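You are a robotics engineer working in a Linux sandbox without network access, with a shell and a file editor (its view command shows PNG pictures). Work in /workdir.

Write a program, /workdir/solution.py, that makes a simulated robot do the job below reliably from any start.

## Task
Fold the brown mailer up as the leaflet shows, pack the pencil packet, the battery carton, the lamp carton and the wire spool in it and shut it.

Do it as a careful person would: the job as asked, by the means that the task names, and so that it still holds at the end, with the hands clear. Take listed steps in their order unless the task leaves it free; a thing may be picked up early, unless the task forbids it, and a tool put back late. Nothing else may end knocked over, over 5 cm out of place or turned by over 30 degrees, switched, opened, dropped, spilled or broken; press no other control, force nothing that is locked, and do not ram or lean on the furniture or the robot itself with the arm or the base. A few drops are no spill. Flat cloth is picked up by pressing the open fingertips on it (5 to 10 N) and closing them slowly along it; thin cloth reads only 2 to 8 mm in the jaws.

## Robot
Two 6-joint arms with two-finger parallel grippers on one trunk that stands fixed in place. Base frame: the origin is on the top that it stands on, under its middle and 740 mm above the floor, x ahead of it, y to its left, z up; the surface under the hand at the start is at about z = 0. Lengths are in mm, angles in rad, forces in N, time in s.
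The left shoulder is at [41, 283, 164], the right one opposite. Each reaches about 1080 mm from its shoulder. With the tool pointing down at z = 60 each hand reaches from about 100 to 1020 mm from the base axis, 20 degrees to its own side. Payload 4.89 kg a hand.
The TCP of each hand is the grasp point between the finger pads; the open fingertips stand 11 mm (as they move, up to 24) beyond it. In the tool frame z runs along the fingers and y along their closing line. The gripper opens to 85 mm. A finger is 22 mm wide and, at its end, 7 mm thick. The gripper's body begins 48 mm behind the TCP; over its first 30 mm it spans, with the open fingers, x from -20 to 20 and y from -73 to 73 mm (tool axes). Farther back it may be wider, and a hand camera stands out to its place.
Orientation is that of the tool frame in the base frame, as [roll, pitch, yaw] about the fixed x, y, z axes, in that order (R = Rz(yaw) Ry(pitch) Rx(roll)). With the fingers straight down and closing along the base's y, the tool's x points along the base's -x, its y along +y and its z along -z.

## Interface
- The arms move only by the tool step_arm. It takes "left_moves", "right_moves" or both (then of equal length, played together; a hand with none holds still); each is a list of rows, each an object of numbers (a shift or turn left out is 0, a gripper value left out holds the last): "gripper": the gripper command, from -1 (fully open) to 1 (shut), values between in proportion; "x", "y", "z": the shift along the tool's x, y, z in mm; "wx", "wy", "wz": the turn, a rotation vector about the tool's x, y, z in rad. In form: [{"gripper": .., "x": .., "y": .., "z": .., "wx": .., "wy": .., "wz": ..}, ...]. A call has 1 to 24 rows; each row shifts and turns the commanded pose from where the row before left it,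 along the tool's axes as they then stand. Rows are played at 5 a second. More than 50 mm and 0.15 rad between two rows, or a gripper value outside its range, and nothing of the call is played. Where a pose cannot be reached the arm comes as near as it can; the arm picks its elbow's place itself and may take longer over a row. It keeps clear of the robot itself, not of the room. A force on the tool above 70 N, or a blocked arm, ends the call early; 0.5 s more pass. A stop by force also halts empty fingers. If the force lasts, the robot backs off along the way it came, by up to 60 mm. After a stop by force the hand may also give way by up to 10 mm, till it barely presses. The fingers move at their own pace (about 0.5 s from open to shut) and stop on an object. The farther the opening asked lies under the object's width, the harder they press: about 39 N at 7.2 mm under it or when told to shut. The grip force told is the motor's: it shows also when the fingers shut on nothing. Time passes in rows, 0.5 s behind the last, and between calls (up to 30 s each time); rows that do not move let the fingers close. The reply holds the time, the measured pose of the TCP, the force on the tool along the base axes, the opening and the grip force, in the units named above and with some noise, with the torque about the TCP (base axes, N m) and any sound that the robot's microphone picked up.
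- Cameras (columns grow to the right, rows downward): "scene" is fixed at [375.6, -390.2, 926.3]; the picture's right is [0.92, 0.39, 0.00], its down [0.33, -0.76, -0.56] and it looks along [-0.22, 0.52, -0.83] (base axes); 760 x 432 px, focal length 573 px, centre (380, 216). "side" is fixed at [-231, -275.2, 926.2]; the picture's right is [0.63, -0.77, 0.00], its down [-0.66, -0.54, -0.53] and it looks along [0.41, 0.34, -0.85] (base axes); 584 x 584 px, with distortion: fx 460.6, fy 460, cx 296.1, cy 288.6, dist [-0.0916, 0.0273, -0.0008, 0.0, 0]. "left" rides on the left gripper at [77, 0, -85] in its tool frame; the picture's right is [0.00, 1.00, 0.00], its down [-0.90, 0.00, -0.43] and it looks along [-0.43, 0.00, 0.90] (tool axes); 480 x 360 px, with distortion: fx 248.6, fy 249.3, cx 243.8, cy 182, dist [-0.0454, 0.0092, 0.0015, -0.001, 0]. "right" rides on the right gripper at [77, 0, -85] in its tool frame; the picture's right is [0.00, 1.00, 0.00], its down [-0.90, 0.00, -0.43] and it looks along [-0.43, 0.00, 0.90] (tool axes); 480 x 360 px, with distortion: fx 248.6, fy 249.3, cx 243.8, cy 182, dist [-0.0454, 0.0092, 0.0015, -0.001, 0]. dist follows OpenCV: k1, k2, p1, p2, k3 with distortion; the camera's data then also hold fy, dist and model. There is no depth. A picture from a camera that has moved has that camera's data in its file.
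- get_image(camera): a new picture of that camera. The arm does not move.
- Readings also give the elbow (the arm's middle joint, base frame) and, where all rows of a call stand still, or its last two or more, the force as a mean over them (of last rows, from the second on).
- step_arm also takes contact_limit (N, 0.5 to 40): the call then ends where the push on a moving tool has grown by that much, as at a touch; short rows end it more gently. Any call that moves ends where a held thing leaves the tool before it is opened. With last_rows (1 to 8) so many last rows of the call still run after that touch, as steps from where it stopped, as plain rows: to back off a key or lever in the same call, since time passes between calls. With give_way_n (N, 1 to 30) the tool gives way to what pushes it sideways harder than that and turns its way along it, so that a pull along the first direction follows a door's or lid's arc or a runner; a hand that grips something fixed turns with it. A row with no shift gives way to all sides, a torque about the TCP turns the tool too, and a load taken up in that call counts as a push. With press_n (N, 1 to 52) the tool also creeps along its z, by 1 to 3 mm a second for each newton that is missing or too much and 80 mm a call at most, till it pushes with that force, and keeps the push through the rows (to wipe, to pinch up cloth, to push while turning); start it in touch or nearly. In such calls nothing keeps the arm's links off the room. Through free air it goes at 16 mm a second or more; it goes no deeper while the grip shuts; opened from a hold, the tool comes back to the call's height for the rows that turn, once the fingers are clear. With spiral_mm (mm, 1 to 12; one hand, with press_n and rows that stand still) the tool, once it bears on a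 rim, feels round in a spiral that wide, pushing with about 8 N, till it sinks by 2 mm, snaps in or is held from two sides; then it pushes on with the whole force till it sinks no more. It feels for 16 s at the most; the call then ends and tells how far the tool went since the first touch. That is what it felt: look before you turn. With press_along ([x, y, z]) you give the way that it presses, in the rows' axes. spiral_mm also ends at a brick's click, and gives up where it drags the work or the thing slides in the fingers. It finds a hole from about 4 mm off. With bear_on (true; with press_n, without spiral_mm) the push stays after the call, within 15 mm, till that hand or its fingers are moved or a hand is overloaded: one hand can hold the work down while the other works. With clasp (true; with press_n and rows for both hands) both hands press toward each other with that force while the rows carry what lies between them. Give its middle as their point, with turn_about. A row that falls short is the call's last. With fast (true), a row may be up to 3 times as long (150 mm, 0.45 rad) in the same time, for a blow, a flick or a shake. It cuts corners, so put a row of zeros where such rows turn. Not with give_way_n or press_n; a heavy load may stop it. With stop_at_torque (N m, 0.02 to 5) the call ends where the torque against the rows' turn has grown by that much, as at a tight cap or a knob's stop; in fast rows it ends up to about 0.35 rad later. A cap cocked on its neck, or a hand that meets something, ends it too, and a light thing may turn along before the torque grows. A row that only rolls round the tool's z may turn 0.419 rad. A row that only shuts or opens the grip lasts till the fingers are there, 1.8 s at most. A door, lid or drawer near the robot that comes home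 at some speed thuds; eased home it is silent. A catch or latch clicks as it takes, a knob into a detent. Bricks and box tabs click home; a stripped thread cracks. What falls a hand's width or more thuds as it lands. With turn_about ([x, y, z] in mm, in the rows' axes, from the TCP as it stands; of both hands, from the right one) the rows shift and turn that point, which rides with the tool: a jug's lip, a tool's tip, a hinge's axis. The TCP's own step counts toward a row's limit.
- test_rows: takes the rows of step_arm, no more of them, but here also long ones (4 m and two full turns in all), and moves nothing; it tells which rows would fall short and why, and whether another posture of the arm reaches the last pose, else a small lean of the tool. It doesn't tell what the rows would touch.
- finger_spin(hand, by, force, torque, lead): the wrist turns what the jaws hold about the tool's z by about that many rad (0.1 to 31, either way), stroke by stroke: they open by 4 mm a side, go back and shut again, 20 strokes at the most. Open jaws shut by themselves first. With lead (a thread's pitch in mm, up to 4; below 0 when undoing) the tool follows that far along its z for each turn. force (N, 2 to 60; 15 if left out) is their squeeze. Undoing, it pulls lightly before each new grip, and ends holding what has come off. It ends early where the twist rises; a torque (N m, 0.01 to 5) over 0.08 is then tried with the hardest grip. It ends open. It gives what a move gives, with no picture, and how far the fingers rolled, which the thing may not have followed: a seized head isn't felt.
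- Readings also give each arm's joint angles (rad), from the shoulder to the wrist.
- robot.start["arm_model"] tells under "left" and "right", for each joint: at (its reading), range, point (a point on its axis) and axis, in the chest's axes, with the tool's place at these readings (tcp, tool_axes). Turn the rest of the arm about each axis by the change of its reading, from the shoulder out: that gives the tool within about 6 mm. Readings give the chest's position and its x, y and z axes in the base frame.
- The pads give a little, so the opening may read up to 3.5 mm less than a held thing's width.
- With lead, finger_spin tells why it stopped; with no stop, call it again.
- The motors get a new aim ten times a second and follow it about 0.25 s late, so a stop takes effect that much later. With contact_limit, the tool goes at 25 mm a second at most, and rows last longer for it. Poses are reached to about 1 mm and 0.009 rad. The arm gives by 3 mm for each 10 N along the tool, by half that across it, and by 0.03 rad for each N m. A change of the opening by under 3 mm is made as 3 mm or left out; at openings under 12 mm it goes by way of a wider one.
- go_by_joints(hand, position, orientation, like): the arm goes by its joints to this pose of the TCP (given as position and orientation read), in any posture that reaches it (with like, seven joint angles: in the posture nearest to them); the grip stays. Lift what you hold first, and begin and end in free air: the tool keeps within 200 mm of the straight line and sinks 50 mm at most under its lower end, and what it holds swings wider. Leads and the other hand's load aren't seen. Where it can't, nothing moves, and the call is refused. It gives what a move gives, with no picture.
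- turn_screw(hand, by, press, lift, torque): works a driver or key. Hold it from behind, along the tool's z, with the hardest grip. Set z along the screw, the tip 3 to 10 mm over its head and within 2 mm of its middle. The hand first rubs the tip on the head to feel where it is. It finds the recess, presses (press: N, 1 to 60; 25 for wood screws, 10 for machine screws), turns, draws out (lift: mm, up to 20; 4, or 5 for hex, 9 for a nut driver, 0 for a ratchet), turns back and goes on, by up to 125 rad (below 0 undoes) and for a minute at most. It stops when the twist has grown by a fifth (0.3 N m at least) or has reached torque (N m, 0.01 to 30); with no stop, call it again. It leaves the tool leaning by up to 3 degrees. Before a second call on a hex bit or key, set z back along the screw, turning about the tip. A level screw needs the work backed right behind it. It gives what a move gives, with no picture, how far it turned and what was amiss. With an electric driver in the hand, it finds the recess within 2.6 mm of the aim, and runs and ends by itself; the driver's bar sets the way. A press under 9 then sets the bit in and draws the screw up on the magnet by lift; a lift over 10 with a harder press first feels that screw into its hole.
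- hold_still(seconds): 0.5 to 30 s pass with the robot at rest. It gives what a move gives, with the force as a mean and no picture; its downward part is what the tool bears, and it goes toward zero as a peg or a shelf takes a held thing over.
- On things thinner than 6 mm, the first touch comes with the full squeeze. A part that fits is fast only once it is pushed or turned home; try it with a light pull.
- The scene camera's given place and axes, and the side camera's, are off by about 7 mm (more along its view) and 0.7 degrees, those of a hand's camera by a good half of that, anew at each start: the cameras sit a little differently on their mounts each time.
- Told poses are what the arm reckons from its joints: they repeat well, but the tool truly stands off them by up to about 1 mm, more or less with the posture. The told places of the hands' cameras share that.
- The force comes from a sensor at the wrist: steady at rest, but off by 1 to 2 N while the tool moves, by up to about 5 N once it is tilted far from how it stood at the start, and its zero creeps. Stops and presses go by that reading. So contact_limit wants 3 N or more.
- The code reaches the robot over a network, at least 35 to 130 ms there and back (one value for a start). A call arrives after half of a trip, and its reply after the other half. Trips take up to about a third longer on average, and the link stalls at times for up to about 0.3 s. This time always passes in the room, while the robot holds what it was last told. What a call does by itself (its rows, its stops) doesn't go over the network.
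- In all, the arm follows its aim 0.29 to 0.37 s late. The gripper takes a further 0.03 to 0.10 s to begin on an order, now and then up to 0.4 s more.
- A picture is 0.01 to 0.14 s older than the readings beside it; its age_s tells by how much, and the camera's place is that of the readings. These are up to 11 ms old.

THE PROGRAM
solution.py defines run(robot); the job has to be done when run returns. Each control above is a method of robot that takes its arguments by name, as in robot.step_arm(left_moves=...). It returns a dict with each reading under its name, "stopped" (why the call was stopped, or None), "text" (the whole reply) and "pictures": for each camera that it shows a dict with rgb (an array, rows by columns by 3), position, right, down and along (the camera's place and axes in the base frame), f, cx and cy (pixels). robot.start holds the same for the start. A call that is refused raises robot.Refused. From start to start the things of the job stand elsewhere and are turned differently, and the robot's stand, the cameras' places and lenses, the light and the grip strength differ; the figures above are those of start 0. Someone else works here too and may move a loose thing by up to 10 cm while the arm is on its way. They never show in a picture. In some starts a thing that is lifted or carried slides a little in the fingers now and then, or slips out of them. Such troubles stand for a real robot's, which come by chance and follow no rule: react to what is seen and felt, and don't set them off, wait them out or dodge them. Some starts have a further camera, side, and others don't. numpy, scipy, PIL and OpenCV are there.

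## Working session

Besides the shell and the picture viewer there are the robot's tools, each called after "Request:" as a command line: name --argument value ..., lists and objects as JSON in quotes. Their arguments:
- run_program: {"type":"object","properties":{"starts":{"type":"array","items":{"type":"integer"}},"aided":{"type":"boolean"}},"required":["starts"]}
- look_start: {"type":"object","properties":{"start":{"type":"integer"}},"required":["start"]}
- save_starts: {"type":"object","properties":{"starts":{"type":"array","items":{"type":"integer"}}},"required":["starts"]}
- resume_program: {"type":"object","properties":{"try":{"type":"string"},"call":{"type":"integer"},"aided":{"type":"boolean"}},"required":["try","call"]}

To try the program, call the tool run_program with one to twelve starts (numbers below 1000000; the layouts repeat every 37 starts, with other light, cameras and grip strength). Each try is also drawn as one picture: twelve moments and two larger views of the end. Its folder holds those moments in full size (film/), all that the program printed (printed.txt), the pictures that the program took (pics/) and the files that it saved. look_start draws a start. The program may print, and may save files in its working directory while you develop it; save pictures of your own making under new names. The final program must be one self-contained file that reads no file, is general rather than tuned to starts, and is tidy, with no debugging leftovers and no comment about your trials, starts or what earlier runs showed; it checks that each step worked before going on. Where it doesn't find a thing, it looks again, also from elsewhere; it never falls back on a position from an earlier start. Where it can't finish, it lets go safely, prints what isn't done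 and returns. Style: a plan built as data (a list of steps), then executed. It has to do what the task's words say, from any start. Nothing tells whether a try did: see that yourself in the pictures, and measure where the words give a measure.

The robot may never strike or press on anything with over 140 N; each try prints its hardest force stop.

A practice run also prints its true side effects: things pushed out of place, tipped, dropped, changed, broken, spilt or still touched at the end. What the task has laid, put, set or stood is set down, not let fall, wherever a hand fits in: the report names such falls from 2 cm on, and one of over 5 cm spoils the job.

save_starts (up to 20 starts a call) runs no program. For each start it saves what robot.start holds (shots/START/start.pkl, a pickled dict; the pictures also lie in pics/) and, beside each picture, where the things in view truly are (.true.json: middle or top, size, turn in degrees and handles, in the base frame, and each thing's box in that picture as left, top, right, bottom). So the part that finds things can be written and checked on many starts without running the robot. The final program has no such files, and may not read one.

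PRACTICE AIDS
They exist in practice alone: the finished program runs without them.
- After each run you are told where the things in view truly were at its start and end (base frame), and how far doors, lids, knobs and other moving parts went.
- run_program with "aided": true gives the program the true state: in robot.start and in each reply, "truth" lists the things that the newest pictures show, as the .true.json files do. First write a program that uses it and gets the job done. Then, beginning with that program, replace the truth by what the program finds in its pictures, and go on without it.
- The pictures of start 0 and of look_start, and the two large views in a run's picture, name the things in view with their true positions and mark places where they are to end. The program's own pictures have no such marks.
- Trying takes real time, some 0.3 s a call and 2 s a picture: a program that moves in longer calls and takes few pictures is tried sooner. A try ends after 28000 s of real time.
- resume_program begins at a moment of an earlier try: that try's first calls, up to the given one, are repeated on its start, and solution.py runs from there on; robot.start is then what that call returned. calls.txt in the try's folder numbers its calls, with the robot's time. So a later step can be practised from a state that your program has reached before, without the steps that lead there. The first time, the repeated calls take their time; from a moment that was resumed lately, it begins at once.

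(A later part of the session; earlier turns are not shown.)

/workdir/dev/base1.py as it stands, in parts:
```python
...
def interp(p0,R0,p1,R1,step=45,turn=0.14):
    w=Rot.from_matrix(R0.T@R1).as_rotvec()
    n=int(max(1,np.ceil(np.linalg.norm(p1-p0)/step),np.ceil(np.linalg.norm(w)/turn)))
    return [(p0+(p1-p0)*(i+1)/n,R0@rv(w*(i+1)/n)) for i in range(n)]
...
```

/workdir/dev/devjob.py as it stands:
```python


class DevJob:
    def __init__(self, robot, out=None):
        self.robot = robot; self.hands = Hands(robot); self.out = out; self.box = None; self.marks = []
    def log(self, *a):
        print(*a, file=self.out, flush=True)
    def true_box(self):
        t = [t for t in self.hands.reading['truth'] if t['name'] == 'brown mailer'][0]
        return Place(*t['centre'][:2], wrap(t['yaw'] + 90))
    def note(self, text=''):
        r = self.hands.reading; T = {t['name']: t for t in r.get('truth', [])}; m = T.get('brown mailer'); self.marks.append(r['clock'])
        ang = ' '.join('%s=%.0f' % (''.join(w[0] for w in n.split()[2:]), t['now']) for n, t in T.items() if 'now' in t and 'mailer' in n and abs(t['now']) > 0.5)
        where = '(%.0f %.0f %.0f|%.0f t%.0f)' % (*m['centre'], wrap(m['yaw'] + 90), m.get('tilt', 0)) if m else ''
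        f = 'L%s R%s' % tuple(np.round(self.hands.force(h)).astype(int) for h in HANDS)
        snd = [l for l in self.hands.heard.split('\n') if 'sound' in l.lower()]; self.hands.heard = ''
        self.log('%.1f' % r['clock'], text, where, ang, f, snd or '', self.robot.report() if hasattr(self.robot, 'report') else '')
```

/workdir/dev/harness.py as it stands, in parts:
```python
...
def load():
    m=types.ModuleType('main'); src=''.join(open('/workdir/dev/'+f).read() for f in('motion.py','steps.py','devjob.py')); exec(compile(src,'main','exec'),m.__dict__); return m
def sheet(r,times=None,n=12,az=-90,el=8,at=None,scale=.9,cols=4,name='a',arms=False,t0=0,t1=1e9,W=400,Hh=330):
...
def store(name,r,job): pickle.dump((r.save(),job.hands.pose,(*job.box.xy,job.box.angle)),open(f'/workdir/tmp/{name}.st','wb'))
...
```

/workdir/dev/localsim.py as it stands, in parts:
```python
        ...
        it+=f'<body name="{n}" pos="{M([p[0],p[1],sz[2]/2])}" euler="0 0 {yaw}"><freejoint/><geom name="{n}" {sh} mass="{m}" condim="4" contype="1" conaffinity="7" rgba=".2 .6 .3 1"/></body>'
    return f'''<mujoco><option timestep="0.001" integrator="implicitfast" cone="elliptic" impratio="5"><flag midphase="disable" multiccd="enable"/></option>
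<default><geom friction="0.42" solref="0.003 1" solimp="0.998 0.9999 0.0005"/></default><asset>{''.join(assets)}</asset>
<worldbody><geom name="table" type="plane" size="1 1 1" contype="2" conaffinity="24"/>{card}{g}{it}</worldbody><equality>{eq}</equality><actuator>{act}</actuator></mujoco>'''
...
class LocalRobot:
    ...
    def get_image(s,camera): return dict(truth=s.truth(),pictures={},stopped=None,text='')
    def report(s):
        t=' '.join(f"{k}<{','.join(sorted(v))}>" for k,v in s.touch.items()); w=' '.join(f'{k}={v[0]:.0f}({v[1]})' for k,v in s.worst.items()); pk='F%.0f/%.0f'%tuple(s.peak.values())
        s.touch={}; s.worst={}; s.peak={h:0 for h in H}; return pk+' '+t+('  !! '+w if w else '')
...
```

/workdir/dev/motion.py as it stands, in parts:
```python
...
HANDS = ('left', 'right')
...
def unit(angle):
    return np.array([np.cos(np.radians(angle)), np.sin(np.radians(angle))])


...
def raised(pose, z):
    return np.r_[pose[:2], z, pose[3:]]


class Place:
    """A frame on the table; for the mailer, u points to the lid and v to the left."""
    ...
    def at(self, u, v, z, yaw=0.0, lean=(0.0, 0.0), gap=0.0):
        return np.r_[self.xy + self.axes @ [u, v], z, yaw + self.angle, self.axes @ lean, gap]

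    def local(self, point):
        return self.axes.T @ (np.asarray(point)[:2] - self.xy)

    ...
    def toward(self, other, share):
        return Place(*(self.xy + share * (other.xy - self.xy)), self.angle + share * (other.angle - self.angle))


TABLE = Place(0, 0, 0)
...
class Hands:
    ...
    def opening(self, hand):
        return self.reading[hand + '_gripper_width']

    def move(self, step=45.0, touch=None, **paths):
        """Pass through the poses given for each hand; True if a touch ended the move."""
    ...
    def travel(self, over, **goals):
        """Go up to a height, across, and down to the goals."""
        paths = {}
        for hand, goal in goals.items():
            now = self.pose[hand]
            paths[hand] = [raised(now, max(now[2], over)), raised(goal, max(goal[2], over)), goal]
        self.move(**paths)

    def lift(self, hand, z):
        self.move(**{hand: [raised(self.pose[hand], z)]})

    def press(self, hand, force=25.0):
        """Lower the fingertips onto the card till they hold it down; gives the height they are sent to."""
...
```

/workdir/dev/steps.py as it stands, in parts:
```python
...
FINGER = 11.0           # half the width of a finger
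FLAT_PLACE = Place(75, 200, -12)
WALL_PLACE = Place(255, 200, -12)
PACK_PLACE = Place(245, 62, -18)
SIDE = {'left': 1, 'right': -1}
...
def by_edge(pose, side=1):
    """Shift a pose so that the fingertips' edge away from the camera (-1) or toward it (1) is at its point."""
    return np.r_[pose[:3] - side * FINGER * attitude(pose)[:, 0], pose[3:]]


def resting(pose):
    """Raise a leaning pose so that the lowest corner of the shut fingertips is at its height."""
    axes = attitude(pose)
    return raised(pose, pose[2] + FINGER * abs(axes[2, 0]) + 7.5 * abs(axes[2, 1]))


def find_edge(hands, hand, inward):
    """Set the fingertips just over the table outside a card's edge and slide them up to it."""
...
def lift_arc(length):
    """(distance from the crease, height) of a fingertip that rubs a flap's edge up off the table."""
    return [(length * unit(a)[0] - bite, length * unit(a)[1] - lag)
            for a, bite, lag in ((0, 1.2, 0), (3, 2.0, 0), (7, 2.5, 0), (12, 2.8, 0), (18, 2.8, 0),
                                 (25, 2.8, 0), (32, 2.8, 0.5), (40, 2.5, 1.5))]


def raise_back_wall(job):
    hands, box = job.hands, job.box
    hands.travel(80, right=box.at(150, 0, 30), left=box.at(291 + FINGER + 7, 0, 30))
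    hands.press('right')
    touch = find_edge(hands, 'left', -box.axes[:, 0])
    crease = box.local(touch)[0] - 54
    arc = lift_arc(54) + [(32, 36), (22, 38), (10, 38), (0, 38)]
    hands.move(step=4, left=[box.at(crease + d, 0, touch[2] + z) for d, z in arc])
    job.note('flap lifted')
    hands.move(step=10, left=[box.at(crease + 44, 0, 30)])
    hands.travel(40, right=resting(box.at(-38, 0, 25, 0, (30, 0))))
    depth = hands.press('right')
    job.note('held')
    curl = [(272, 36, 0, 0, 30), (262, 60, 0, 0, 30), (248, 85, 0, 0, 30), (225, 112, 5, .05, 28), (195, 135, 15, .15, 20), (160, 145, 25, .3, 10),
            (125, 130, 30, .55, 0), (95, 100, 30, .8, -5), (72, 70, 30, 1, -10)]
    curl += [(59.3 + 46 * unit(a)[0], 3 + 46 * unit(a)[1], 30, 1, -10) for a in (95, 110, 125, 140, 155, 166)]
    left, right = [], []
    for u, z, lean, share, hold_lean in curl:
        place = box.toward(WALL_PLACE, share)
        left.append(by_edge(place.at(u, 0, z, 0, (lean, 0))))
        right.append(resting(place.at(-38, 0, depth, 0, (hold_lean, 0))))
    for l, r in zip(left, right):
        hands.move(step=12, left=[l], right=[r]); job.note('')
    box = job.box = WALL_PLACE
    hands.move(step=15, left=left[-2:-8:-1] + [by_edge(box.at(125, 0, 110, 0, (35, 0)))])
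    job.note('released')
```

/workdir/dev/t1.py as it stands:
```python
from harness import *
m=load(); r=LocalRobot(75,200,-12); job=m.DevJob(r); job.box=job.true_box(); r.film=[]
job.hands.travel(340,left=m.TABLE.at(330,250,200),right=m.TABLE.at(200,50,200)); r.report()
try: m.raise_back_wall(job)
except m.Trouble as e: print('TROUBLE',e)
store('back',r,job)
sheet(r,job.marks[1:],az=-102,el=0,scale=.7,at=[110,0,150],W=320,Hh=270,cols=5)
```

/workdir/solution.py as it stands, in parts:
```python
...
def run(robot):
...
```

View /workdir/tmp/a.png

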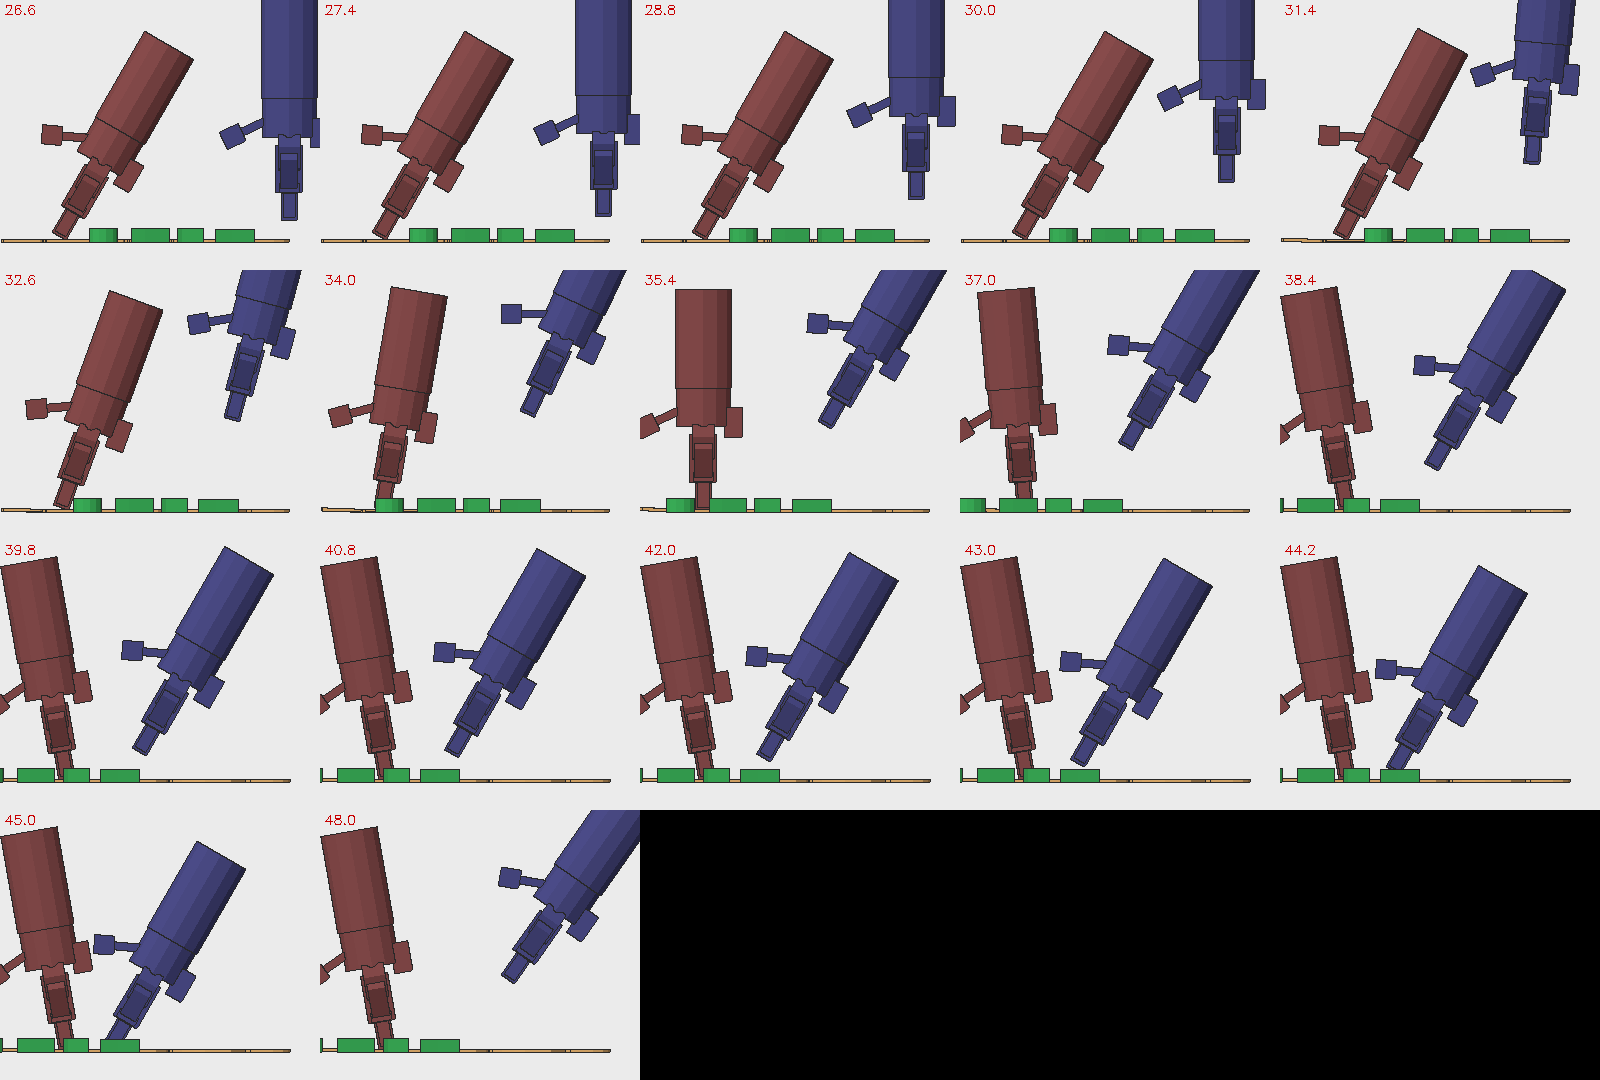

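```bash
cd /workdir/dev && python3 - <<'E'
s=open('steps.py').read()
a=s.index('def raise_back_wall')
s=s[:a]+'''def lift_flap(job):
    hands, box = job.hands, job.box
    hands.travel(80, right=box.at(135, -15, 30, 90, (-12, -12)), left=box.at(291 + FINGER + 7, 15, 30))
    hands.press('right')
    touch = find_edge(hands, 'left', -box.axes[:, 0])
    crease = box.local(touch)[0] - 54
    arc = lift_arc(54) + [(32, 36), (22, 38), (10, 38), (0, 38)]
    hands.move(step=4, left=[box.at(crease + d, 15, touch[2] + z) for d, z in arc])
    job.note('flap lifted')
    hands.move(step=10, left=[box.at(crease + 44, 15, 38), box.at(crease + 44, 15, 80)])
    job.note('flap left')


def raise_back_wall(job):
    hands, box = job.hands, job.box
    hands.travel(70, right=resting(box.at(-38, 0, 25, 90, (30, 0))))
    depth = hands.press('right')
    hands.travel(80, left=box.at(294, 0, 22, -180))
    job.note('held')
    curl = [(268, 30, 0, 0, 30), (260, 55, 0, 0, 30), (246, 82, 0, 0, 30), (225, 112, 0, .05, 28), (195, 135, 5, .15, 20), (160, 145, 15, .3, 10),
            (125, 130, 22, .5, 0), (95, 100, 25, .7, -5), (72, 70, 25, .85, -10)]
    curl += [(59.3 + 46 * unit(a)[0], 3 + 46 * unit(a)[1], 25, 1, -12) for a in (95, 110, 125, 140, 155, 166)]
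    left, right = [], []
    for u, z, lean, share, hold_lean in curl:
        place = box.toward(WALL_PLACE, share)
        left.append(by_edge(place.at(u, 0, z, -180, (lean, 0)), -1))
        right.append(resting(place.at(-38, 0, depth, 90, (hold_lean, 0))))
    for l, r in zip(left, right):
        hands.move(step=12, left=[l], right=[r]); job.note('')
    box = job.box = WALL_PLACE
    hands.move(step=15, left=left[-2:-7:-1] + [by_edge(box.at(85, 0, 50, -180, (22, 0)), -1)])
    job.note('released')
'''
s=s.replace('WALL_PLACE = Place(255, 200, -12)','WALL_PLACE = Place(240, 200, -12)')
open('steps.py','w').write(s)
s=open('localsim.py').read()
s=s.replace('impratio="5">','impratio="20" noslip_iterations="0">').replace('solref="0.003 1" solimp="0.998 0.9999 0.0005"','solref="0.004 1" solimp="0.99 0.999 0.0005"')
open('localsim.py','w').write(s)
E
sed -i 's/try: m.raise_back_wall(job)/try: m.lift_flap(job); m.raise_back_wall(job)/' t1.py; time python3 t1.py
```

```text
21.9 flap lifted (74 199 2|-12 t0) tf=89 L[ 3  0 55] R[-2  0 22]  F55/24 lid<rpad> table<lpad> tuck flap<lpad>
24.6 flap left (74 199 2|-12 t0) tf=45 L[0 0 0] R[-1  0 23]  F55/23 lid<rpad> tuck flap<lpad>
36.9 held (74 199 1|-12 t0) tf=44 L[0 0 0] R[-4  1 25]  F0/26 lid<rpad> base<rpad>  !! arms=-1(shoulder-knuck)
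38.0  (74 199 1|-12 t0) tf=55 L[1 0 1] R[-3  1 25]  F2/25 base<rpad> tuck flap<lpad>  !! arms=23(shoulder-knuck)
39.3  (74 199 1|-12 t0) bw=2 l=7 tf=55 L[0 0 0] R[-3  1 25]  F2/25 base<rpad> tuck flap<lpad>  !! arms=24(shoulder-knuck)
40.6  (74 199 1|-12 t0) bw=5 l=14 tf=55 L[0 0 0] R[-3  1 25]  F1/25 base<rpad> tuck flap<lpad>  !! arms=25(shoulder-knuck)
41.9  (80 199 1|-12 t0) fw=1 bw=10 l=20 tf=55 L[0 0 0] R[-11   0  26]  F1/29 base<rpad> tuck flap<lpad>
43.2  (97 199 1|-12 t0) fw=1 bw=13 l=29 tf=61 row=1 L[1 0 0] R[-11   0  25]  F1/28 base<rpad> tuck flap<lpad>
44.5  (121 199 1|-12 t0) fw=1 bw=10 l=46 tf=67 row=1 L[1 0 1] R[-11   0  24]  F1/27 base<rpad> tuck flap<lpad>
45.8  (154 199 1|-12 t0) fw=1 l=66 tf=84 row=1 L[0 0 1] R[-11   0  23]  F1/26 base<rpad> tuck flap<lpad>  !! joint=3(l:5)
47.1  (183 199 1|-11 t0) fw=1 l=65 tf=133 L[1 0 2] R[-11   0  23]  F3/26 base<rpad> tuck flap<lpad>  !! joint=2(l:5)
48.4  (207 199 1|-12 t0) fw=1 l=16 tf=72 L[0 0 0] R[-10   0  22]  F2/25 base<rpad> tuck flap<lpad>  !! joint=1(l:5)
49.7  (231 199 1|-12 t0) fw=1 l=16 tf=71 L[0 0 0] R[-9  0 22]  F0/24 base<rpad>  !! joint=1(l:5)
50.8  (231 199 1|-12 t0) fw=1 l=16 tf=71 L[0 0 0] R[-8  0 22]  F0/24 base<rpad>  !! joint=1(l:5)
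51.9  (231 199 1|-12 t0) fw=1 l=16 tf=71 L[0 0 0] R[-8  0 22]  F0/24 base<rpad>  !! joint=1(l:5)
53.0  (231 199 1|-12 t0) fw=1 l=16 tf=71 L[0 0 0] R[-7  0 22]  F0/23 base<rpad>  !! joint=1(l:5)
54.1  (231 199 1|-12 t0) fw=1 l=16 tf=71 L[0 0 0] R[-6  0 22]  F0/23 base<rpad>  !! joint=1(l:5)
55.0  (231 199 1|-12 t0) fw=1 l=16 tf=71 L[0 0 0] R[-6  0 22]  F0/23 base<rpad>  !! arms=19(rear-knuck) joint=1(l:5)
57.1 released (231 199 1|-12 t0) fw=1 l=16 tf=71 L[0 0 0] R[-5  0 22]  F0/23 base<rpad>  !! joint=0(l:5) leaf=1(l:cam)
real	0m16.326s
user	0m16.128s
sys	0m0.172s
```

```bash
cd /workdir && python3 - <<'E'
import json,glob
for s in range(20):
    T={}
    for f in glob.glob(f'shots/{s}/pics/*.true.json'):
        for t in json.load(open(f))['things']: T[t['name']]=t
    m=T.get('brown mailer'); l=T.get('mailer leaflet'); tr=[t for n,t in T.items() if 'tray' in n and t['centre'][1]<0]
    print(s,m and (m['centre'][:2],m['yaw']+90),l and (l['centre'][:2],l['yaw']+90),[(t['name'],t['centre'],t['yaw'],t['size']) for t in tr], 'side' if glob.glob(f'shots/{s}/pics/*side.png') else '')
E
cd dev; python3 - <<'E'
s=open('steps.py').read()
a=s.index('def lift_flap')
s=s[:a]+'''def slide_blank(job):
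    """Drag the flat blank to its working place with one hand, and turn it with both."""
    hands, box = job.hands, job.box
    goal = Place(*FLAT_PLACE.xy, box.angle)
    if np.linalg.norm(goal.xy - box.xy) > 6:
        hands.travel(120, right=box.at(175, -50, 30, 90))
        depth = hands.press('right', 15)
        hands.move(step=15, right=[goal.at(175, -50, depth, 90)])
        hands.lift('right', 30)
        box = job.box = goal
        job.note('dragged')
    if abs(box.angle - FLAT_PLACE.angle) > 4:
        spots = {'left': (264, 45), 'right': (185, -112)}
        hands.travel(60, **{hand: box.at(*spots[hand], 30, -90 * SIDE[hand]) for hand in HANDS})
        depth = {hand: hands.press(hand, 15) for hand in HANDS}
        places = [box.toward(FLAT_PLACE, share) for share in np.linspace(0.1, 1, 10)]
        hands.move(step=12, **{hand: [place.at(*spots[hand], depth[hand], -90 * SIDE[hand]) for place in places] for hand in HANDS})
        hands.move(**{hand: [raised(hands.pose[hand], 30)] for hand in HANDS})
        job.box = FLAT_PLACE
        job.note('turned')


def lift_flap(job):
    hands, box = job.hands, job.box
    hands.travel(60, right=box.at(135, -15, 30, 90, (-12, -12)), left=box.at(291 + FINGER + 7, 15, 30))
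    hands.press('right')
    touch = find_edge(hands, 'left', -box.axes[:, 0])
    crease = box.local(touch)[0] - 54
    arc = lift_arc(54) + [(32, 39), (22, 43), (10, 45), (0, 43)]
    hands.move(step=4, left=[box.at(crease + d, 15, touch[2] + z) for d, z in arc])
    job.note('flap lifted')
    hands.move(step=10, left=[box.at(crease + 44, 15, 45), box.at(crease + 44, 15, 80)])
    job.note('flap left')


def pull_up_lid(job):
    hands, box = job.hands, job.box
    hands.travel(45, right=resting(box.at(-38, -10, 25, 90, (30, 0))))
    depth = hands.press('right')
    hands.travel(80, left=box.at(257, 10, 22, -90, gap=60))
    hands.move(step=4, left=[box.at(237, 10, 24, -90, gap=20), box.at(237, 10, 24, -90), box.at(237, 10, 24, -90)])
    job.note('flap gripped %.1f' % hands.opening('left'))
    left, right = [], []
    for angle in np.arange(10, 131, 10):
        place = box.toward(WALL_PLACE, np.interp(angle, [30, 90], [0, 1]))
        reach = np.interp(angle, [0, 40], [177.7, 176.5])
        lean = np.interp(angle, [90, 130], [0, -10])
        corner = np.array([59.3, 1.5]) + reach * unit(angle) + 22.5 * unit(90 - lean)
        left.append(place.at(corner[0], 10, corner[1], -90, (lean, 0)))
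        right.append(resting(place.at(-38, -10, depth, 90, (np.interp(angle, [30, 80, 120], [30, 0, -28]), 0))))
    for l, r in zip(left, right):
        hands.move(step=12, left=[l], right=[r]); job.note('')
    box = job.box = WALL_PLACE
    hands.move(step=15, left=left[-2:-7:-1])
    pose = hands.pose['left']
    hands.move(left=[np.r_[pose[:6], 40], np.r_[pose[:2], 260, pose[3:6], 40]])
    job.note('let go')


def crease_back_wall(job):
    hands, box = job.hands, job.box
    hands.move(right=[resting(box.at(-38, -10, hands.pose['right'][2] - 3.5, 90, (-18, 0)))])
    way = [(150, 250, 0), (150, 190, 0), (125, 150, 5), (100, 110, 15), (80, 65, 22)]
    way += [(59.3 + 46 * unit(a)[0], 3 + 46 * unit(a)[1], 22) for a in (95, 110, 125, 140, 155, 166)]
    left = [by_edge(box.at(u, 25, z, -165, (lean, 0)), -1) for u, z, lean in way]
    hands.move(left=[left[0]])
    for l in left[1:]:
        hands.move(step=12, left=[l]); job.note('')
    hands.move(step=15, left=left[-2:-7:-1] + [by_edge(box.at(75, 25, 48, -165, (22, 0)), -1)])
    job.note('released')
    hands.move(step=15, left=[box.at(90, 190, 90, -165, (15, 0))])
    job.note('away')
'''
open('steps.py','w').write(s)
E
cat > t1.py <<'E'
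from harness import *
m=load(); r=LocalRobot(75,200,-12); job=m.DevJob(r); job.box=job.true_box(); r.film=[]
job.hands.travel(340,left=m.TABLE.at(330,250,200),right=m.TABLE.at(200,50,200)); r.report()
try: m.lift_flap(job); m.pull_up_lid(job); m.crease_back_wall(job)
except m.Trouble as e: print('TROUBLE',e)
store('back',r,job)
sheet(r,job.marks[2::2][:15],az=-102,el=0,scale=.6,at=[60,0,150],W=320,Hh=250,cols=5)
E
time python3 t1.py
```

```text
0 ([96.0, 219.0], -36.0) ([535.0, 141.0], -3.0) [] side
1 ([79.0, 240.0], 10.0) ([534.0, 112.0], 4.0) [] side
2 ([158.0, 210.0], -9.0) ([551.0, 135.0], -19.0) [] side
3 ([104.0, 230.0], -14.0) ([594.0, 143.0], -9.0) [] side
4 ([49.0, 176.0], -38.0) ([619.0, 70.0], -1.0) [] side
5 ([92.0, 197.0], -26.0) ([536.0, 100.0], 9.0) [] side
6 ([85.0, 191.0], -14.0) ([541.0, 78.0], 11.0) [] side
7 ([95.0, 180.0], 1.0) ([561.0, 144.0], 6.0) [] side
8 ([142.0, 238.0], -29.0) ([589.0, 145.0], 2.0) [] side
9 ([110.0, 180.0], 12.0) ([554.0, 84.0], -17.0) [] side
10 ([122.0, 227.0], 3.0) ([539.0, 115.0], -19.0) [] side
11 ([124.0, 176.0], 13.0) ([562.0, 111.0], -15.0) [] side
12 ([83.0, 228.0], 9.0) ([588.0, 203.0], 8.0) [] side
13 ([145.0, 161.0], -29.0) ([622.0, 78.0], -1.0) [] side
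14 ([93.0, 203.0], -17.0) ([535.0, 103.0], -1.0) [] side
15 ([50.0, 188.0], 10.0) ([572.0, 107.0], 13.0) [] side
16 ([134.0, 161.0], -23.0) ([593.0, 49.0], -9.0) [] side
17 ([55.0, 222.0], -13.0) ([529.0, 82.0], -2.0) [] side
18 ([55.0, 196.0], -26.0) ([574.0, 112.0], -7.0) [] side
19 ([119.0, 160.0], 17.0) ([579.0, 161.0], -5.0) [] side
21.9 flap lifted (74 199 2|-12 t0) tf=89 L[ 2  0 38] R[-2  0 22]  F38/24 lid<rpad> table<lpad> tuck flap<lpad>
24.4 flap left (74 199 2|-12 t0) tf=45 L[0 0 0] R[-1  0 23]  F38/23 lid<rpad> tuck flap<lpad>
35.7 flap gripped 2.4 (75 199 1|-12 t0) tf=90 L[ 1 -2  1] R[-2  1 24]  F4/26 lid<rpad> base<rpad> tuck flap<lpad>  !! arms=7(shoulder-knuck)
37.0  (75 199 1|-12 t0) bw=4 l=9 tf=77 L[ 0 -2  0] R[-1  1 24]  F4/25 base<rpad> tuck flap<lpad>
38.3  (75 200 1|-12 t0) bw=12 l=13 tf=65 L[-2 -2  0] R[-1  1 24]  F2/24 base<rpad> tuck flap<lpad>
39.6  (75 200 1|-12 t0) bw=21 l=14 tf=55 L[-2 -1 -1] R[ 0  1 24]  F2/24 base<rpad> tuck flap<lpad>
40.9  (100 200 1|-12 t0) fw=1 bw=35 l=8 tf=47 L[-3  0 -3] R[-6  0 24]  F5/27 base<rpad> tuck flap<lpad>
42.2  (127 200 1|-12 t0) fw=1 bw=45 l=8 tf=38 L[-3  0 -4] R[-6  0 24]  F5/26 base<rpad> tuck flap<lpad>
43.5  (154 201 1|-12 t0) fw=2 bw=54 l=7 tf=28 L[-2  0 -4] R[-6  0 23]  F5/25 base<rpad> tuck flap<lpad>
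44.8  (179 201 1|-12 t0) fw=2 bw=63 l=7 tf=19 L[-1  0 -5] R[-7  0 23]  F5/25 base<rpad> tuck flap<lpad>
46.1  (205 202 1|-12 t0) fw=2 bw=72 l=8 tf=9 L[ 0  0 -3] R[-8  0 23]  F5/25 base<rpad> tuck flap<lpad>
47.4  (228 203 1|-12 t0) fw=3 bw=78 l=13 tf=-1 L[ 0  0 -1] R[-9  0 22]  F3/25 base<rpad> tuck flap<lpad>
48.7  (228 203 1|-12 t0) fw=3 bw=83 l=21 tf=-11 L[ 0 -1  0] R[-7  0 22]  F2/24 base<rpad> tuck flap<lpad>
50.0  (228 203 1|-12 t0) fw=3 bw=89 l=27 tf=-21 L[ 0 -1  0] R[-5  0 22]  F1/23 base<rpad> tuck flap<lpad>
51.3  (228 203 1|-12 t0) fw=3 bw=96 l=32 tf=-30 L[ 0 -1  0] R[-5  0 23]  F1/23 base<rpad> tuck flap<lpad>
52.6  (228 203 1|-12 t0) fw=3 bw=103 l=36 tf=-39 L[ 3 -2  2] R[-4  0 22]  F4/23 base<rpad> tuck flap<lpad> lid<rcpl>  !! arms=10(fing-w3)
57.2 let go (230 201 1|-13 t0) fw=2 bw=28 l=-2 tf=-3 L[0 0 0] R[ 6 -6 25]  F12/27 base<rpad> lid<rcpl> tuck flap<lpad>  !! arms=19(shoulder-w3)
62.9  (230 201 1|-13 t0) fw=2 bw=28 l=-2 tf=-3 L[0 0 0] R[ 3 -3 23]  F0/26 base<rpad>
64.4  (230 201 1|-13 t0) fw=2 bw=28 l=-2 tf=-3 L[0 0 0] R[ 3 -3 23]  F0/24 base<rpad>
66.1  (230 201 1|-13 t0) fw=2 bw=28 l=-2 tf=-3 L[0 0 0] R[ 3 -2 23]  F0/24 base<rpad>  !! leaf=9(l:cam)
67.8  (230 201 1|-13 t0) fw=2 bw=28 l=-2 tf=-3 L[0 0 0] R[ 2 -2 23]  F0/23 base<rpad>  !! leaf=-3(l:cam)
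69.1  (230 201 1|-13 t0) fw=2 bw=28 l=-2 tf=-3 L[0 0 0] R[ 2 -2 23]  F0/23 base<rpad>  !! leaf=2(l:cam)
70.2  (230 201 1|-13 t0) fw=2 bw=28 l=-2 tf=-3 L[0 0 0] R[ 2 -2 23]  F0/23 base<rpad>
71.3  (230 201 1|-13 t0) fw=2 bw=28 l=-2 tf=-4 L[0 0 0] R[ 2 -1 23]  F0/23 base<rpad>
72.4  (230 201 1|-13 t0) fw=2 bw=28 l=-2 tf=-4 L[0 0 0] R[ 2 -1 23]  F0/23 base<rpad>
73.5  (230 201 1|-13 t0) fw=2 bw=28 l=-2 tf=-4 L[0 0 0] R[ 1 -1 23]  F0/23 base<rpad>
74.4  (230 201 1|-13 t0) fw=2 bw=28 l=-2 tf=-4 L[0 0 0] R[ 1 -1 23]  F0/23 base<rpad>
76.5 released (230 201 1|-13 t0) fw=2 bw=28 l=-3 tf=-4 L[0 0 0] R[ 1 -1 23]  F0/23 base<rpad>  !! leaf=-5(l:cam)
79.6 away (230 201 1|-13 t0) fw=2 bw=28 l=-3 tf=-4 L[0 0 0] R[ 1 -1 23]  F0/23 base<rpad>  !! leaf=-19(l:cam) arms=-21(shoulder-w3) joint=-12(l:5)
real	0m19.802s
user	0m19.515s
sys	0m0.182s
```

View /workdir/tmp/a.png

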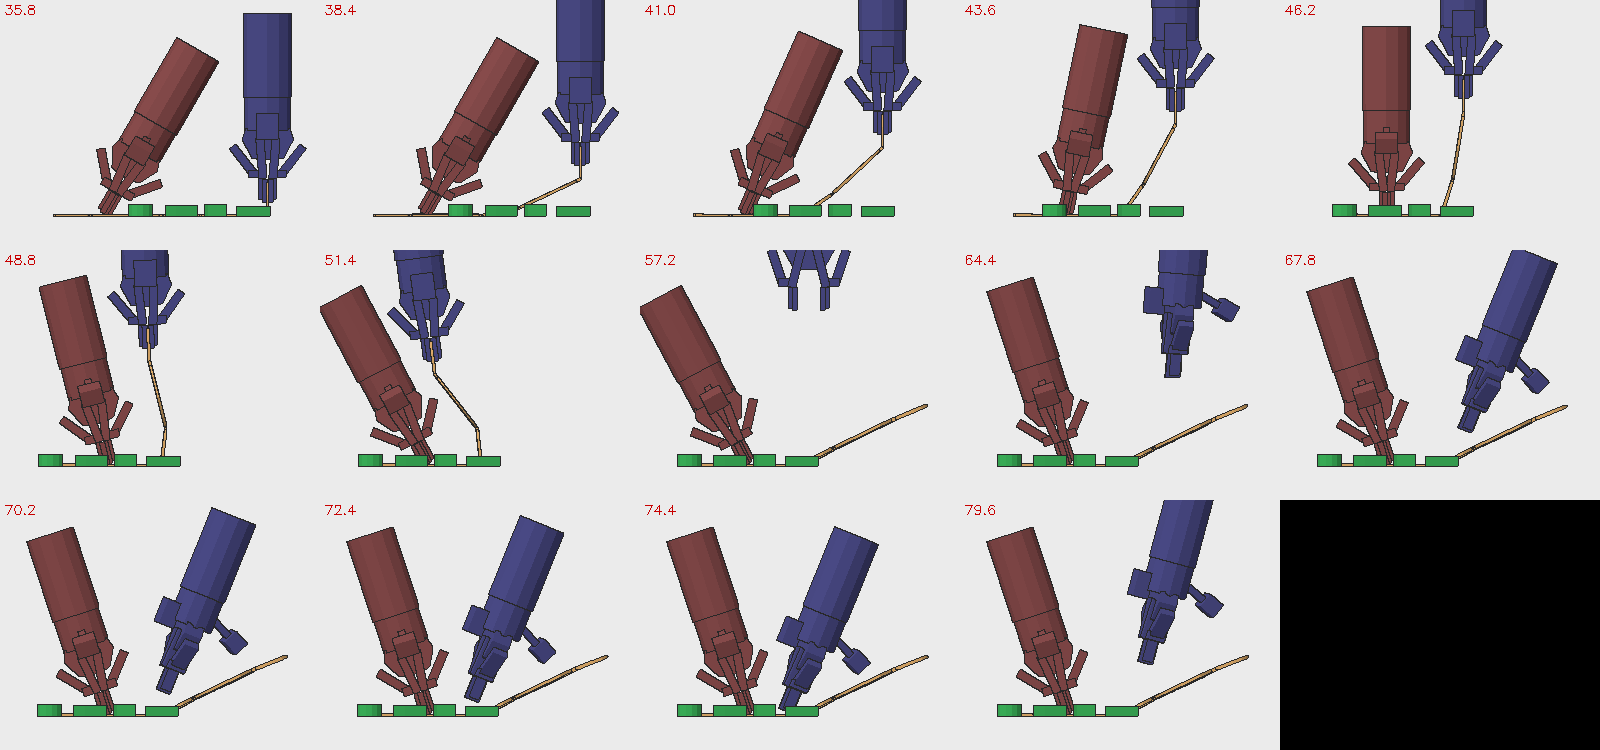

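```bash
cd /workdir/dev; python3 - <<'E'
s=open('steps.py').read()
a=s.index('def pull_up_lid')
s=s[:a]+'''def lid_point(box, wall, lid, along, v=0.0, gap=0.0):
    """Pose of the left hand over the lid's end, for these directions of the back wall and the lid."""
    u, z = np.array([59.3, 1.5]) + 63.1 * unit(wall) + along * unit(lid)
    return box.at(u, v, z, -90, (90 - lid, 0), gap)


def raise_back_wall(job):
    hands, box = job.hands, job.box
    v = 35
    hands.travel(45, right=resting(box.at(-38, -35, 25, 90, (30, 0))))
    depth = hands.press('right')
    hands.travel(80, left=box.at(257, v, 22, -90, gap=60))
    hands.move(step=4, left=[box.at(237, v, 24, -90, gap=20), box.at(237, v, 24, -90), box.at(237, v, 24, -90)])
    job.note('flap gripped %.1f' % hands.opening('left'))
    left, right = [], []
    for angle in np.arange(10, 91, 10):
        place = box.toward(WALL_PLACE, np.interp(angle, [30, 90], [0, 1]))
        reach = np.interp(angle, [0, 40], [177.7, 177])
        corner = np.array([59.3, 1.5]) + reach * unit(angle)
        left.append(place.at(corner[0], v, corner[1] + 22.5, -90))
        right.append(resting(place.at(-38, -35, depth, 90, (np.interp(angle, [30, 90], [30, -10]), 0))))
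    for k in range(0, 9, 3):
        hands.move(step=12, left=left[k:k + 3], right=right[k:k + 3]); job.note('')
    box = job.box = WALL_PLACE
    hands.move(step=6, left=[lid_point(box, 90, 90, 136, v, 18), lid_point(box, 90, 90, 136, v, 18), lid_point(box, 90, 90, 101, v, 18)],)
    job.note('slid down')
    hands.move(left=[lid_point(box, 90, 90, 101, v)] * 2, right=[resting(box.at(-38, -35, depth, 90, (-22, 0)))] * 2)
    job.note('lid gripped %.1f' % hands.opening('left'))
    for wall in (105, 120, 135, 150, 160, 167):
        hands.move(step=6, left=[lid_point(box, wall - 7, 90, 101, v), lid_point(box, wall, 90, 101, v)]); job.note('')
    hands.move(step=8, left=[lid_point(box, wall, lid, 101, v) for wall, lid in ((155, 88), (140, 85), (125, 80), (110, 75), (92, 68))])
    job.note('back')
    hands.move(left=[lid_point(box, 92, 68, 101, v, 40), lid_point(box, 92, 68, 101, v, 60), lid_point(box, 92, 68, 190, v, 60)])
    job.note('let go')
'''
open('steps.py','w').write(s)
E
cat > t1.py <<'E'
from harness import *
m=load(); r=LocalRobot(75,200,-12); job=m.DevJob(r); job.box=job.true_box(); r.film=[]
job.hands.travel(340,left=m.TABLE.at(330,250,200),right=m.TABLE.at(200,50,200)); r.report()
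try: m.lift_flap(job); m.raise_back_wall(job)
except m.Trouble as e: print('TROUBLE',e)
store('back',r,job)
sheet(r,job.marks[6:][:10],az=-102,el=0,scale=.6,at=[60,0,150],W=320,Hh=250,cols=5)
E
python3 t1.py
cat > mk <<'E'
#!/bin/bash
# usage: mk < body of run()
cd /workdir/dev; { cat motion.py steps.py devjob.py; echo; echo; echo 'def run(robot):'; echo "    job = DevJob(robot, open('log.txt', 'w')); hands = job.hands"; echo '    try:'; sed 's/^/        /'; echo '    except Trouble as e:'; echo "        job.log('TROUBLE', e); job.note('trouble')"; } > ../solution.py
E
chmod +x mk; cat >> devjob.py <<'E'
    def pic(self, cam, name=None):
        import pickle
        r = self.robot.get_image(camera=cam)
        if name:
            pickle.dump(r, open(name + '.pkl', 'wb')); cv2.imwrite(name + '.png', r['pictures'][cam]['rgb'][:, :, ::-1])
        if 'truth' in r: self.hands.reading['truth'] = r['truth']
        return r
E
./mk <<'E'
hands.travel(340, left=TABLE.at(330, 330, 300), right=TABLE.at(260, 60, 340))
job.pic('right'); job.pic('side'); job.box = job.true_box(); job.note('start')
slide_blank(job); job.box = job.true_box()
lift_flap(job); raise_back_wall(job); job.pic('side', 'a')
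E
```

```text
21.9 flap lifted (74 199 2|-12 t0) tf=89 L[ 2  0 38] R[-2  0 22]  F38/24 lid<rpad> table<lpad> tuck flap<lpad>
24.4 flap left (74 199 2|-12 t0) tf=45 L[0 0 0] R[-1  0 23]  F38/23 lid<rpad> tuck flap<lpad>
35.7 flap gripped 2.5 (75 200 1|-12 t0) tf=90 L[ 1 -2  0] R[-3  1 25]  F3/26 lid<rpad> base<rpad> tuck flap<lpad>
38.2  (75 200 1|-12 t0) bw=21 l=13 tf=55 L[-1 -1 -1] R[-2  1 24]  F5/25 base<rpad> tuck flap<lpad>
40.7  (153 201 1|-12 t0) fw=2 bw=54 l=7 tf=29 L[-3 -1 -5] R[-5  0 23]  F6/27 base<rpad> tuck flap<lpad>
43.2  (227 203 1|-12 t0) fw=3 bw=78 l=13 L[ 0  0 -1] R[-9  0 22]  F6/25 base<rpad> tuck flap<lpad>
45.5 slid down (227 203 1|-12 t0) fw=3 bw=29 l=72 tf=21 L[0 0 1] R[-7  0 22]  F2/24 base<rpad> tuck flap<lpad>
46.8 lid gripped -1.7 (227 203 1|-12 t0) fw=3 bw=33 l=77 tf=-20 L[0 0 1] R[-5  0 22]  F2/23 base<rpad> tuck flap<lpad>
48.3  (227 203 1|-12 t0) fw=3 bw=42 l=75 tf=-26 L[0 0 1] R[-4  0 22]  F1/23 base<rpad> tuck flap<lpad>
49.8  (227 203 1|-12 t0) fw=3 bw=47 l=76 tf=-33 L[0 0 1] R[-4  0 22]  F1/23 base<rpad> tuck flap<lpad>
51.3  (227 203 1|-12 t0) fw=3 bw=47 l=84 tf=-41 L[0 0 1] R[-3  0 23]  F1/23 base<rpad> tuck flap<lpad>
52.8  (227 203 1|-12 t0) fw=3 bw=45 l=94 tf=-49 L[0 0 1] R[-3  0 23]  F1/23 base<rpad> tuck flap<lfol,lpad>
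54.1  (227 203 1|-12 t0) fw=3 bw=42 l=102 tf=-55 lbe=-1 rbe=-1 L[0 0 1] R[-2  0 23]  F1/23 base<rpad> tuck flap<lfol,lpad>
55.4  (227 203 1|-12 t0) fw=3 bw=40 l=107 tf=-58 lbe=-1 rbe=-1 L[0 0 1] R[-2  0 23]  F1/23 base<rpad> tuck flap<lfol,lpad>
59.1 back (227 203 1|-12 t0) fw=3 bw=29 l=67 tf=-28 lbe=-1 rbe=-1 L[0 1 0] R[-2  0 23]  F1/23 base<rpad> tuck flap<lfol,lpad>
60.6 let go (227 203 1|-12 t0) fw=2 bw=29 l=56 tf=-27 lbe=-1 rbe=-1 L[0 0 0] R[-1  0 23]  F0/23 base<rpad> tuck flap<llnk,lpad>
```

Request:
run_program --starts '[2]' --aided true

```text
start 2: the program crashed; ended at 2 s after 2 calls; force stops 0; side effects: none; picture: runs/010_start2/film.png
truly, at the start (base frame, mm): brown mailer middle [158.0, 210.0, 2.0], turned -99.0 degrees; pencil packet middle [211.0, -168.0, 13.0], turned -87.0 degrees; brown mailer inside top [162.0, 209.0, 3.0], turned -99.0 degrees; battery carton middle [149.0, -156.0, 14.0], turned -95.0 degrees; lamp carton middle [86.0, -178.0, 13.0], turned -84.0 degrees; wire spool middle [21.0, -159.0, 14.0], turned -90.0 degrees; mailer leaflet middle [551.0, 135.0, 133.0], turned -109.0 degrees; brown mailer tuck flap middle [420.0, 169.0, 2.0], turned to -0.0 degrees (shut 90.0, open 0.0); brown mailer lid middle [335.0, 182.0, 2.0], turned to -0.0 degrees (shut 90.0, open 0.0); brown mailer left lid wing middle [353.0, 291.0, 2.0], turned to 0.0 degrees (shut 90.0, open 0.0); brown mailer right lid wing middle [319.0, 73.0, 2.0], turned to 0.0 degrees (shut 90.0, open 0.0); calculator middle [620.0, -475.0, 10.0], turned -102.0 degrees; brown mailer back wall middle [248.0, 196.0, 2.0], turned to -0.0 degrees (shut 90.0, open 0.0); brown mailer left back ear middle [265.0, 316.0, 2.0], turned to 0.0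 degrees (shut 90.0, open 0.0); brown mailer right back ear middle [227.0, 76.0, 2.0], turned to 0.0 degrees (shut 90.0, open 0.0); orange t-shirt middle [359.0, -441.0, 39.0], its own corners (two of the hem, then the upper outer ends) [[419.0, -417.0, 5.0], [368.0, -464.0, 5.0], [251.0, -430.0, 5.0], [334.0, -402.0, 5.0]], the middle of its top edge [343.0, -419.0, 80.0], 17% lying open
truly, at the end (base frame, mm): brown mailer middle [158.0, 210.0, 2.0], turned -99.0 degrees; pencil packet middle [211.0, -168.0, 13.0], turned -87.0 degrees; brown mailer inside top [162.0, 209.0, 3.0], turned -99.0 degrees; battery carton middle [149.0, -156.0, 14.0], turned -95.0 degrees; lamp carton middle [86.0, -178.0, 13.0], turned -84.0 degrees; wire spool middle [21.0, -159.0, 14.0], turned -90.0 degrees; mailer leaflet middle [551.0, 135.0, 133.0], turned -109.0 degrees; brown mailer tuck flap middle [420.0, 169.0, 2.0], turned to -0.0 degrees (shut 90.0, open 0.0); brown mailer lid middle [335.0, 182.0, 2.0], turned to -0.0 degrees (shut 90.0, open 0.0); brown mailer left lid wing middle [353.0, 291.0, 2.0], turned to 0.0 degrees (shut 90.0, open 0.0); calculator middle [620.0, -475.0, 10.0], turned -102.0 degrees; brown mailer right lid wing middle [319.0, 73.0, 2.0], turned to 0.0 degrees (shut 90.0, open 0.0); orange t-shirt middle [359.0, -441.0, 39.0], its own corners (two of the hem, then the upper outer ends) [[419.0, -417.0, 5.0], [368.0, -464.0, 5.0], [251.0, -430.0, 5.0], [334.0, -402.0, 5.0]], the middle of its top edge [343.0, -419.0, 80.0], 17% lying open; brown mailer back wall middle [248.0, 196.0, 2.0], turned to -0.0 degrees (shut 90.0, open 0.0)
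truly, parts that move: brown mailer tuck flap turns from 90 (shut) to 0 (open) degrees: -0 at the start, -0 to -0 on the way, -0 at the end; brown mailer lid turns from 90 (shut) to 0 (open) degrees: -0 at the start, -0 to -0 on the way, -0 at the end; brown mailer left lid wing turns from 90 (shut) to 0 (open) degrees: 0 at the start, 0 to 0 on the way, 0 at the end; brown mailer right lid wing turns from 90 (shut) to 0 (open) degrees: 0 at the start, 0 to 0 on the way, 0 at the end; brown mailer back wall turns from 90 (shut) to 0 (open) degrees: -0 at the start, -0 to -0 on the way, -0 at the end; brown mailer left back ear turns from 90 (shut) to 0 (open) degrees: 0 at the start, 0 to 0 on the way, 0 at the end; brown mailer right back ear turns from 90 (shut) to 0 (open) degrees: 0 at the start, 0 to 0 on the way, 0 at the end
Traceback (most recent call last):
  File "solution.py", line 317, in run
    hands.travel(340, left=TABLE.at(330, 330, 300), right=TABLE.at(260, 60, 340))
    ~~~~~~~~~~~~^^^^^^^^^^^^^^^^^^^^^^^^^^^^^^^^^^^^^^^^^^^^^^^^^^^^^^^^^^^^^^^^^
  File "solution.py", line 155, in travel
    self.move(**paths)
    ~~~~~~~~~^^^^^^^^^
  File "solution.py", line 128, in move
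    raise Trouble(stopped or f'the {astray[0]} hand fell short of its pose')
<run_path>.Trouble: stopped in row 6 (left hand): the arm was blocked (forearm on something outside); the commanded pose is now the measured one

During handling of the above exception, another exception occurred:

Traceback (most recent call last):
  File "solution.py", line 322, in run
    job.log('TROUBLE', e); job.note('trouble')
                           ~~~~~~~~^^^^^^^^^^^
  File "solution.py", line 304, in note
    self.log('%.1f' % r['clock'], text, where, ang, f, snd or '', self.robot.report() if hasattr(self.robot, 'report') else '')
                                                                  ~~~~~~~~~~~~~~~~~^^
Refused: no such method
```

```bash
cd /workdir; dev/L
```

```text
TROUBLE stopped in row 6 (left hand): the arm was blocked (forearm on something outside); the commanded pose is now the measured one
```

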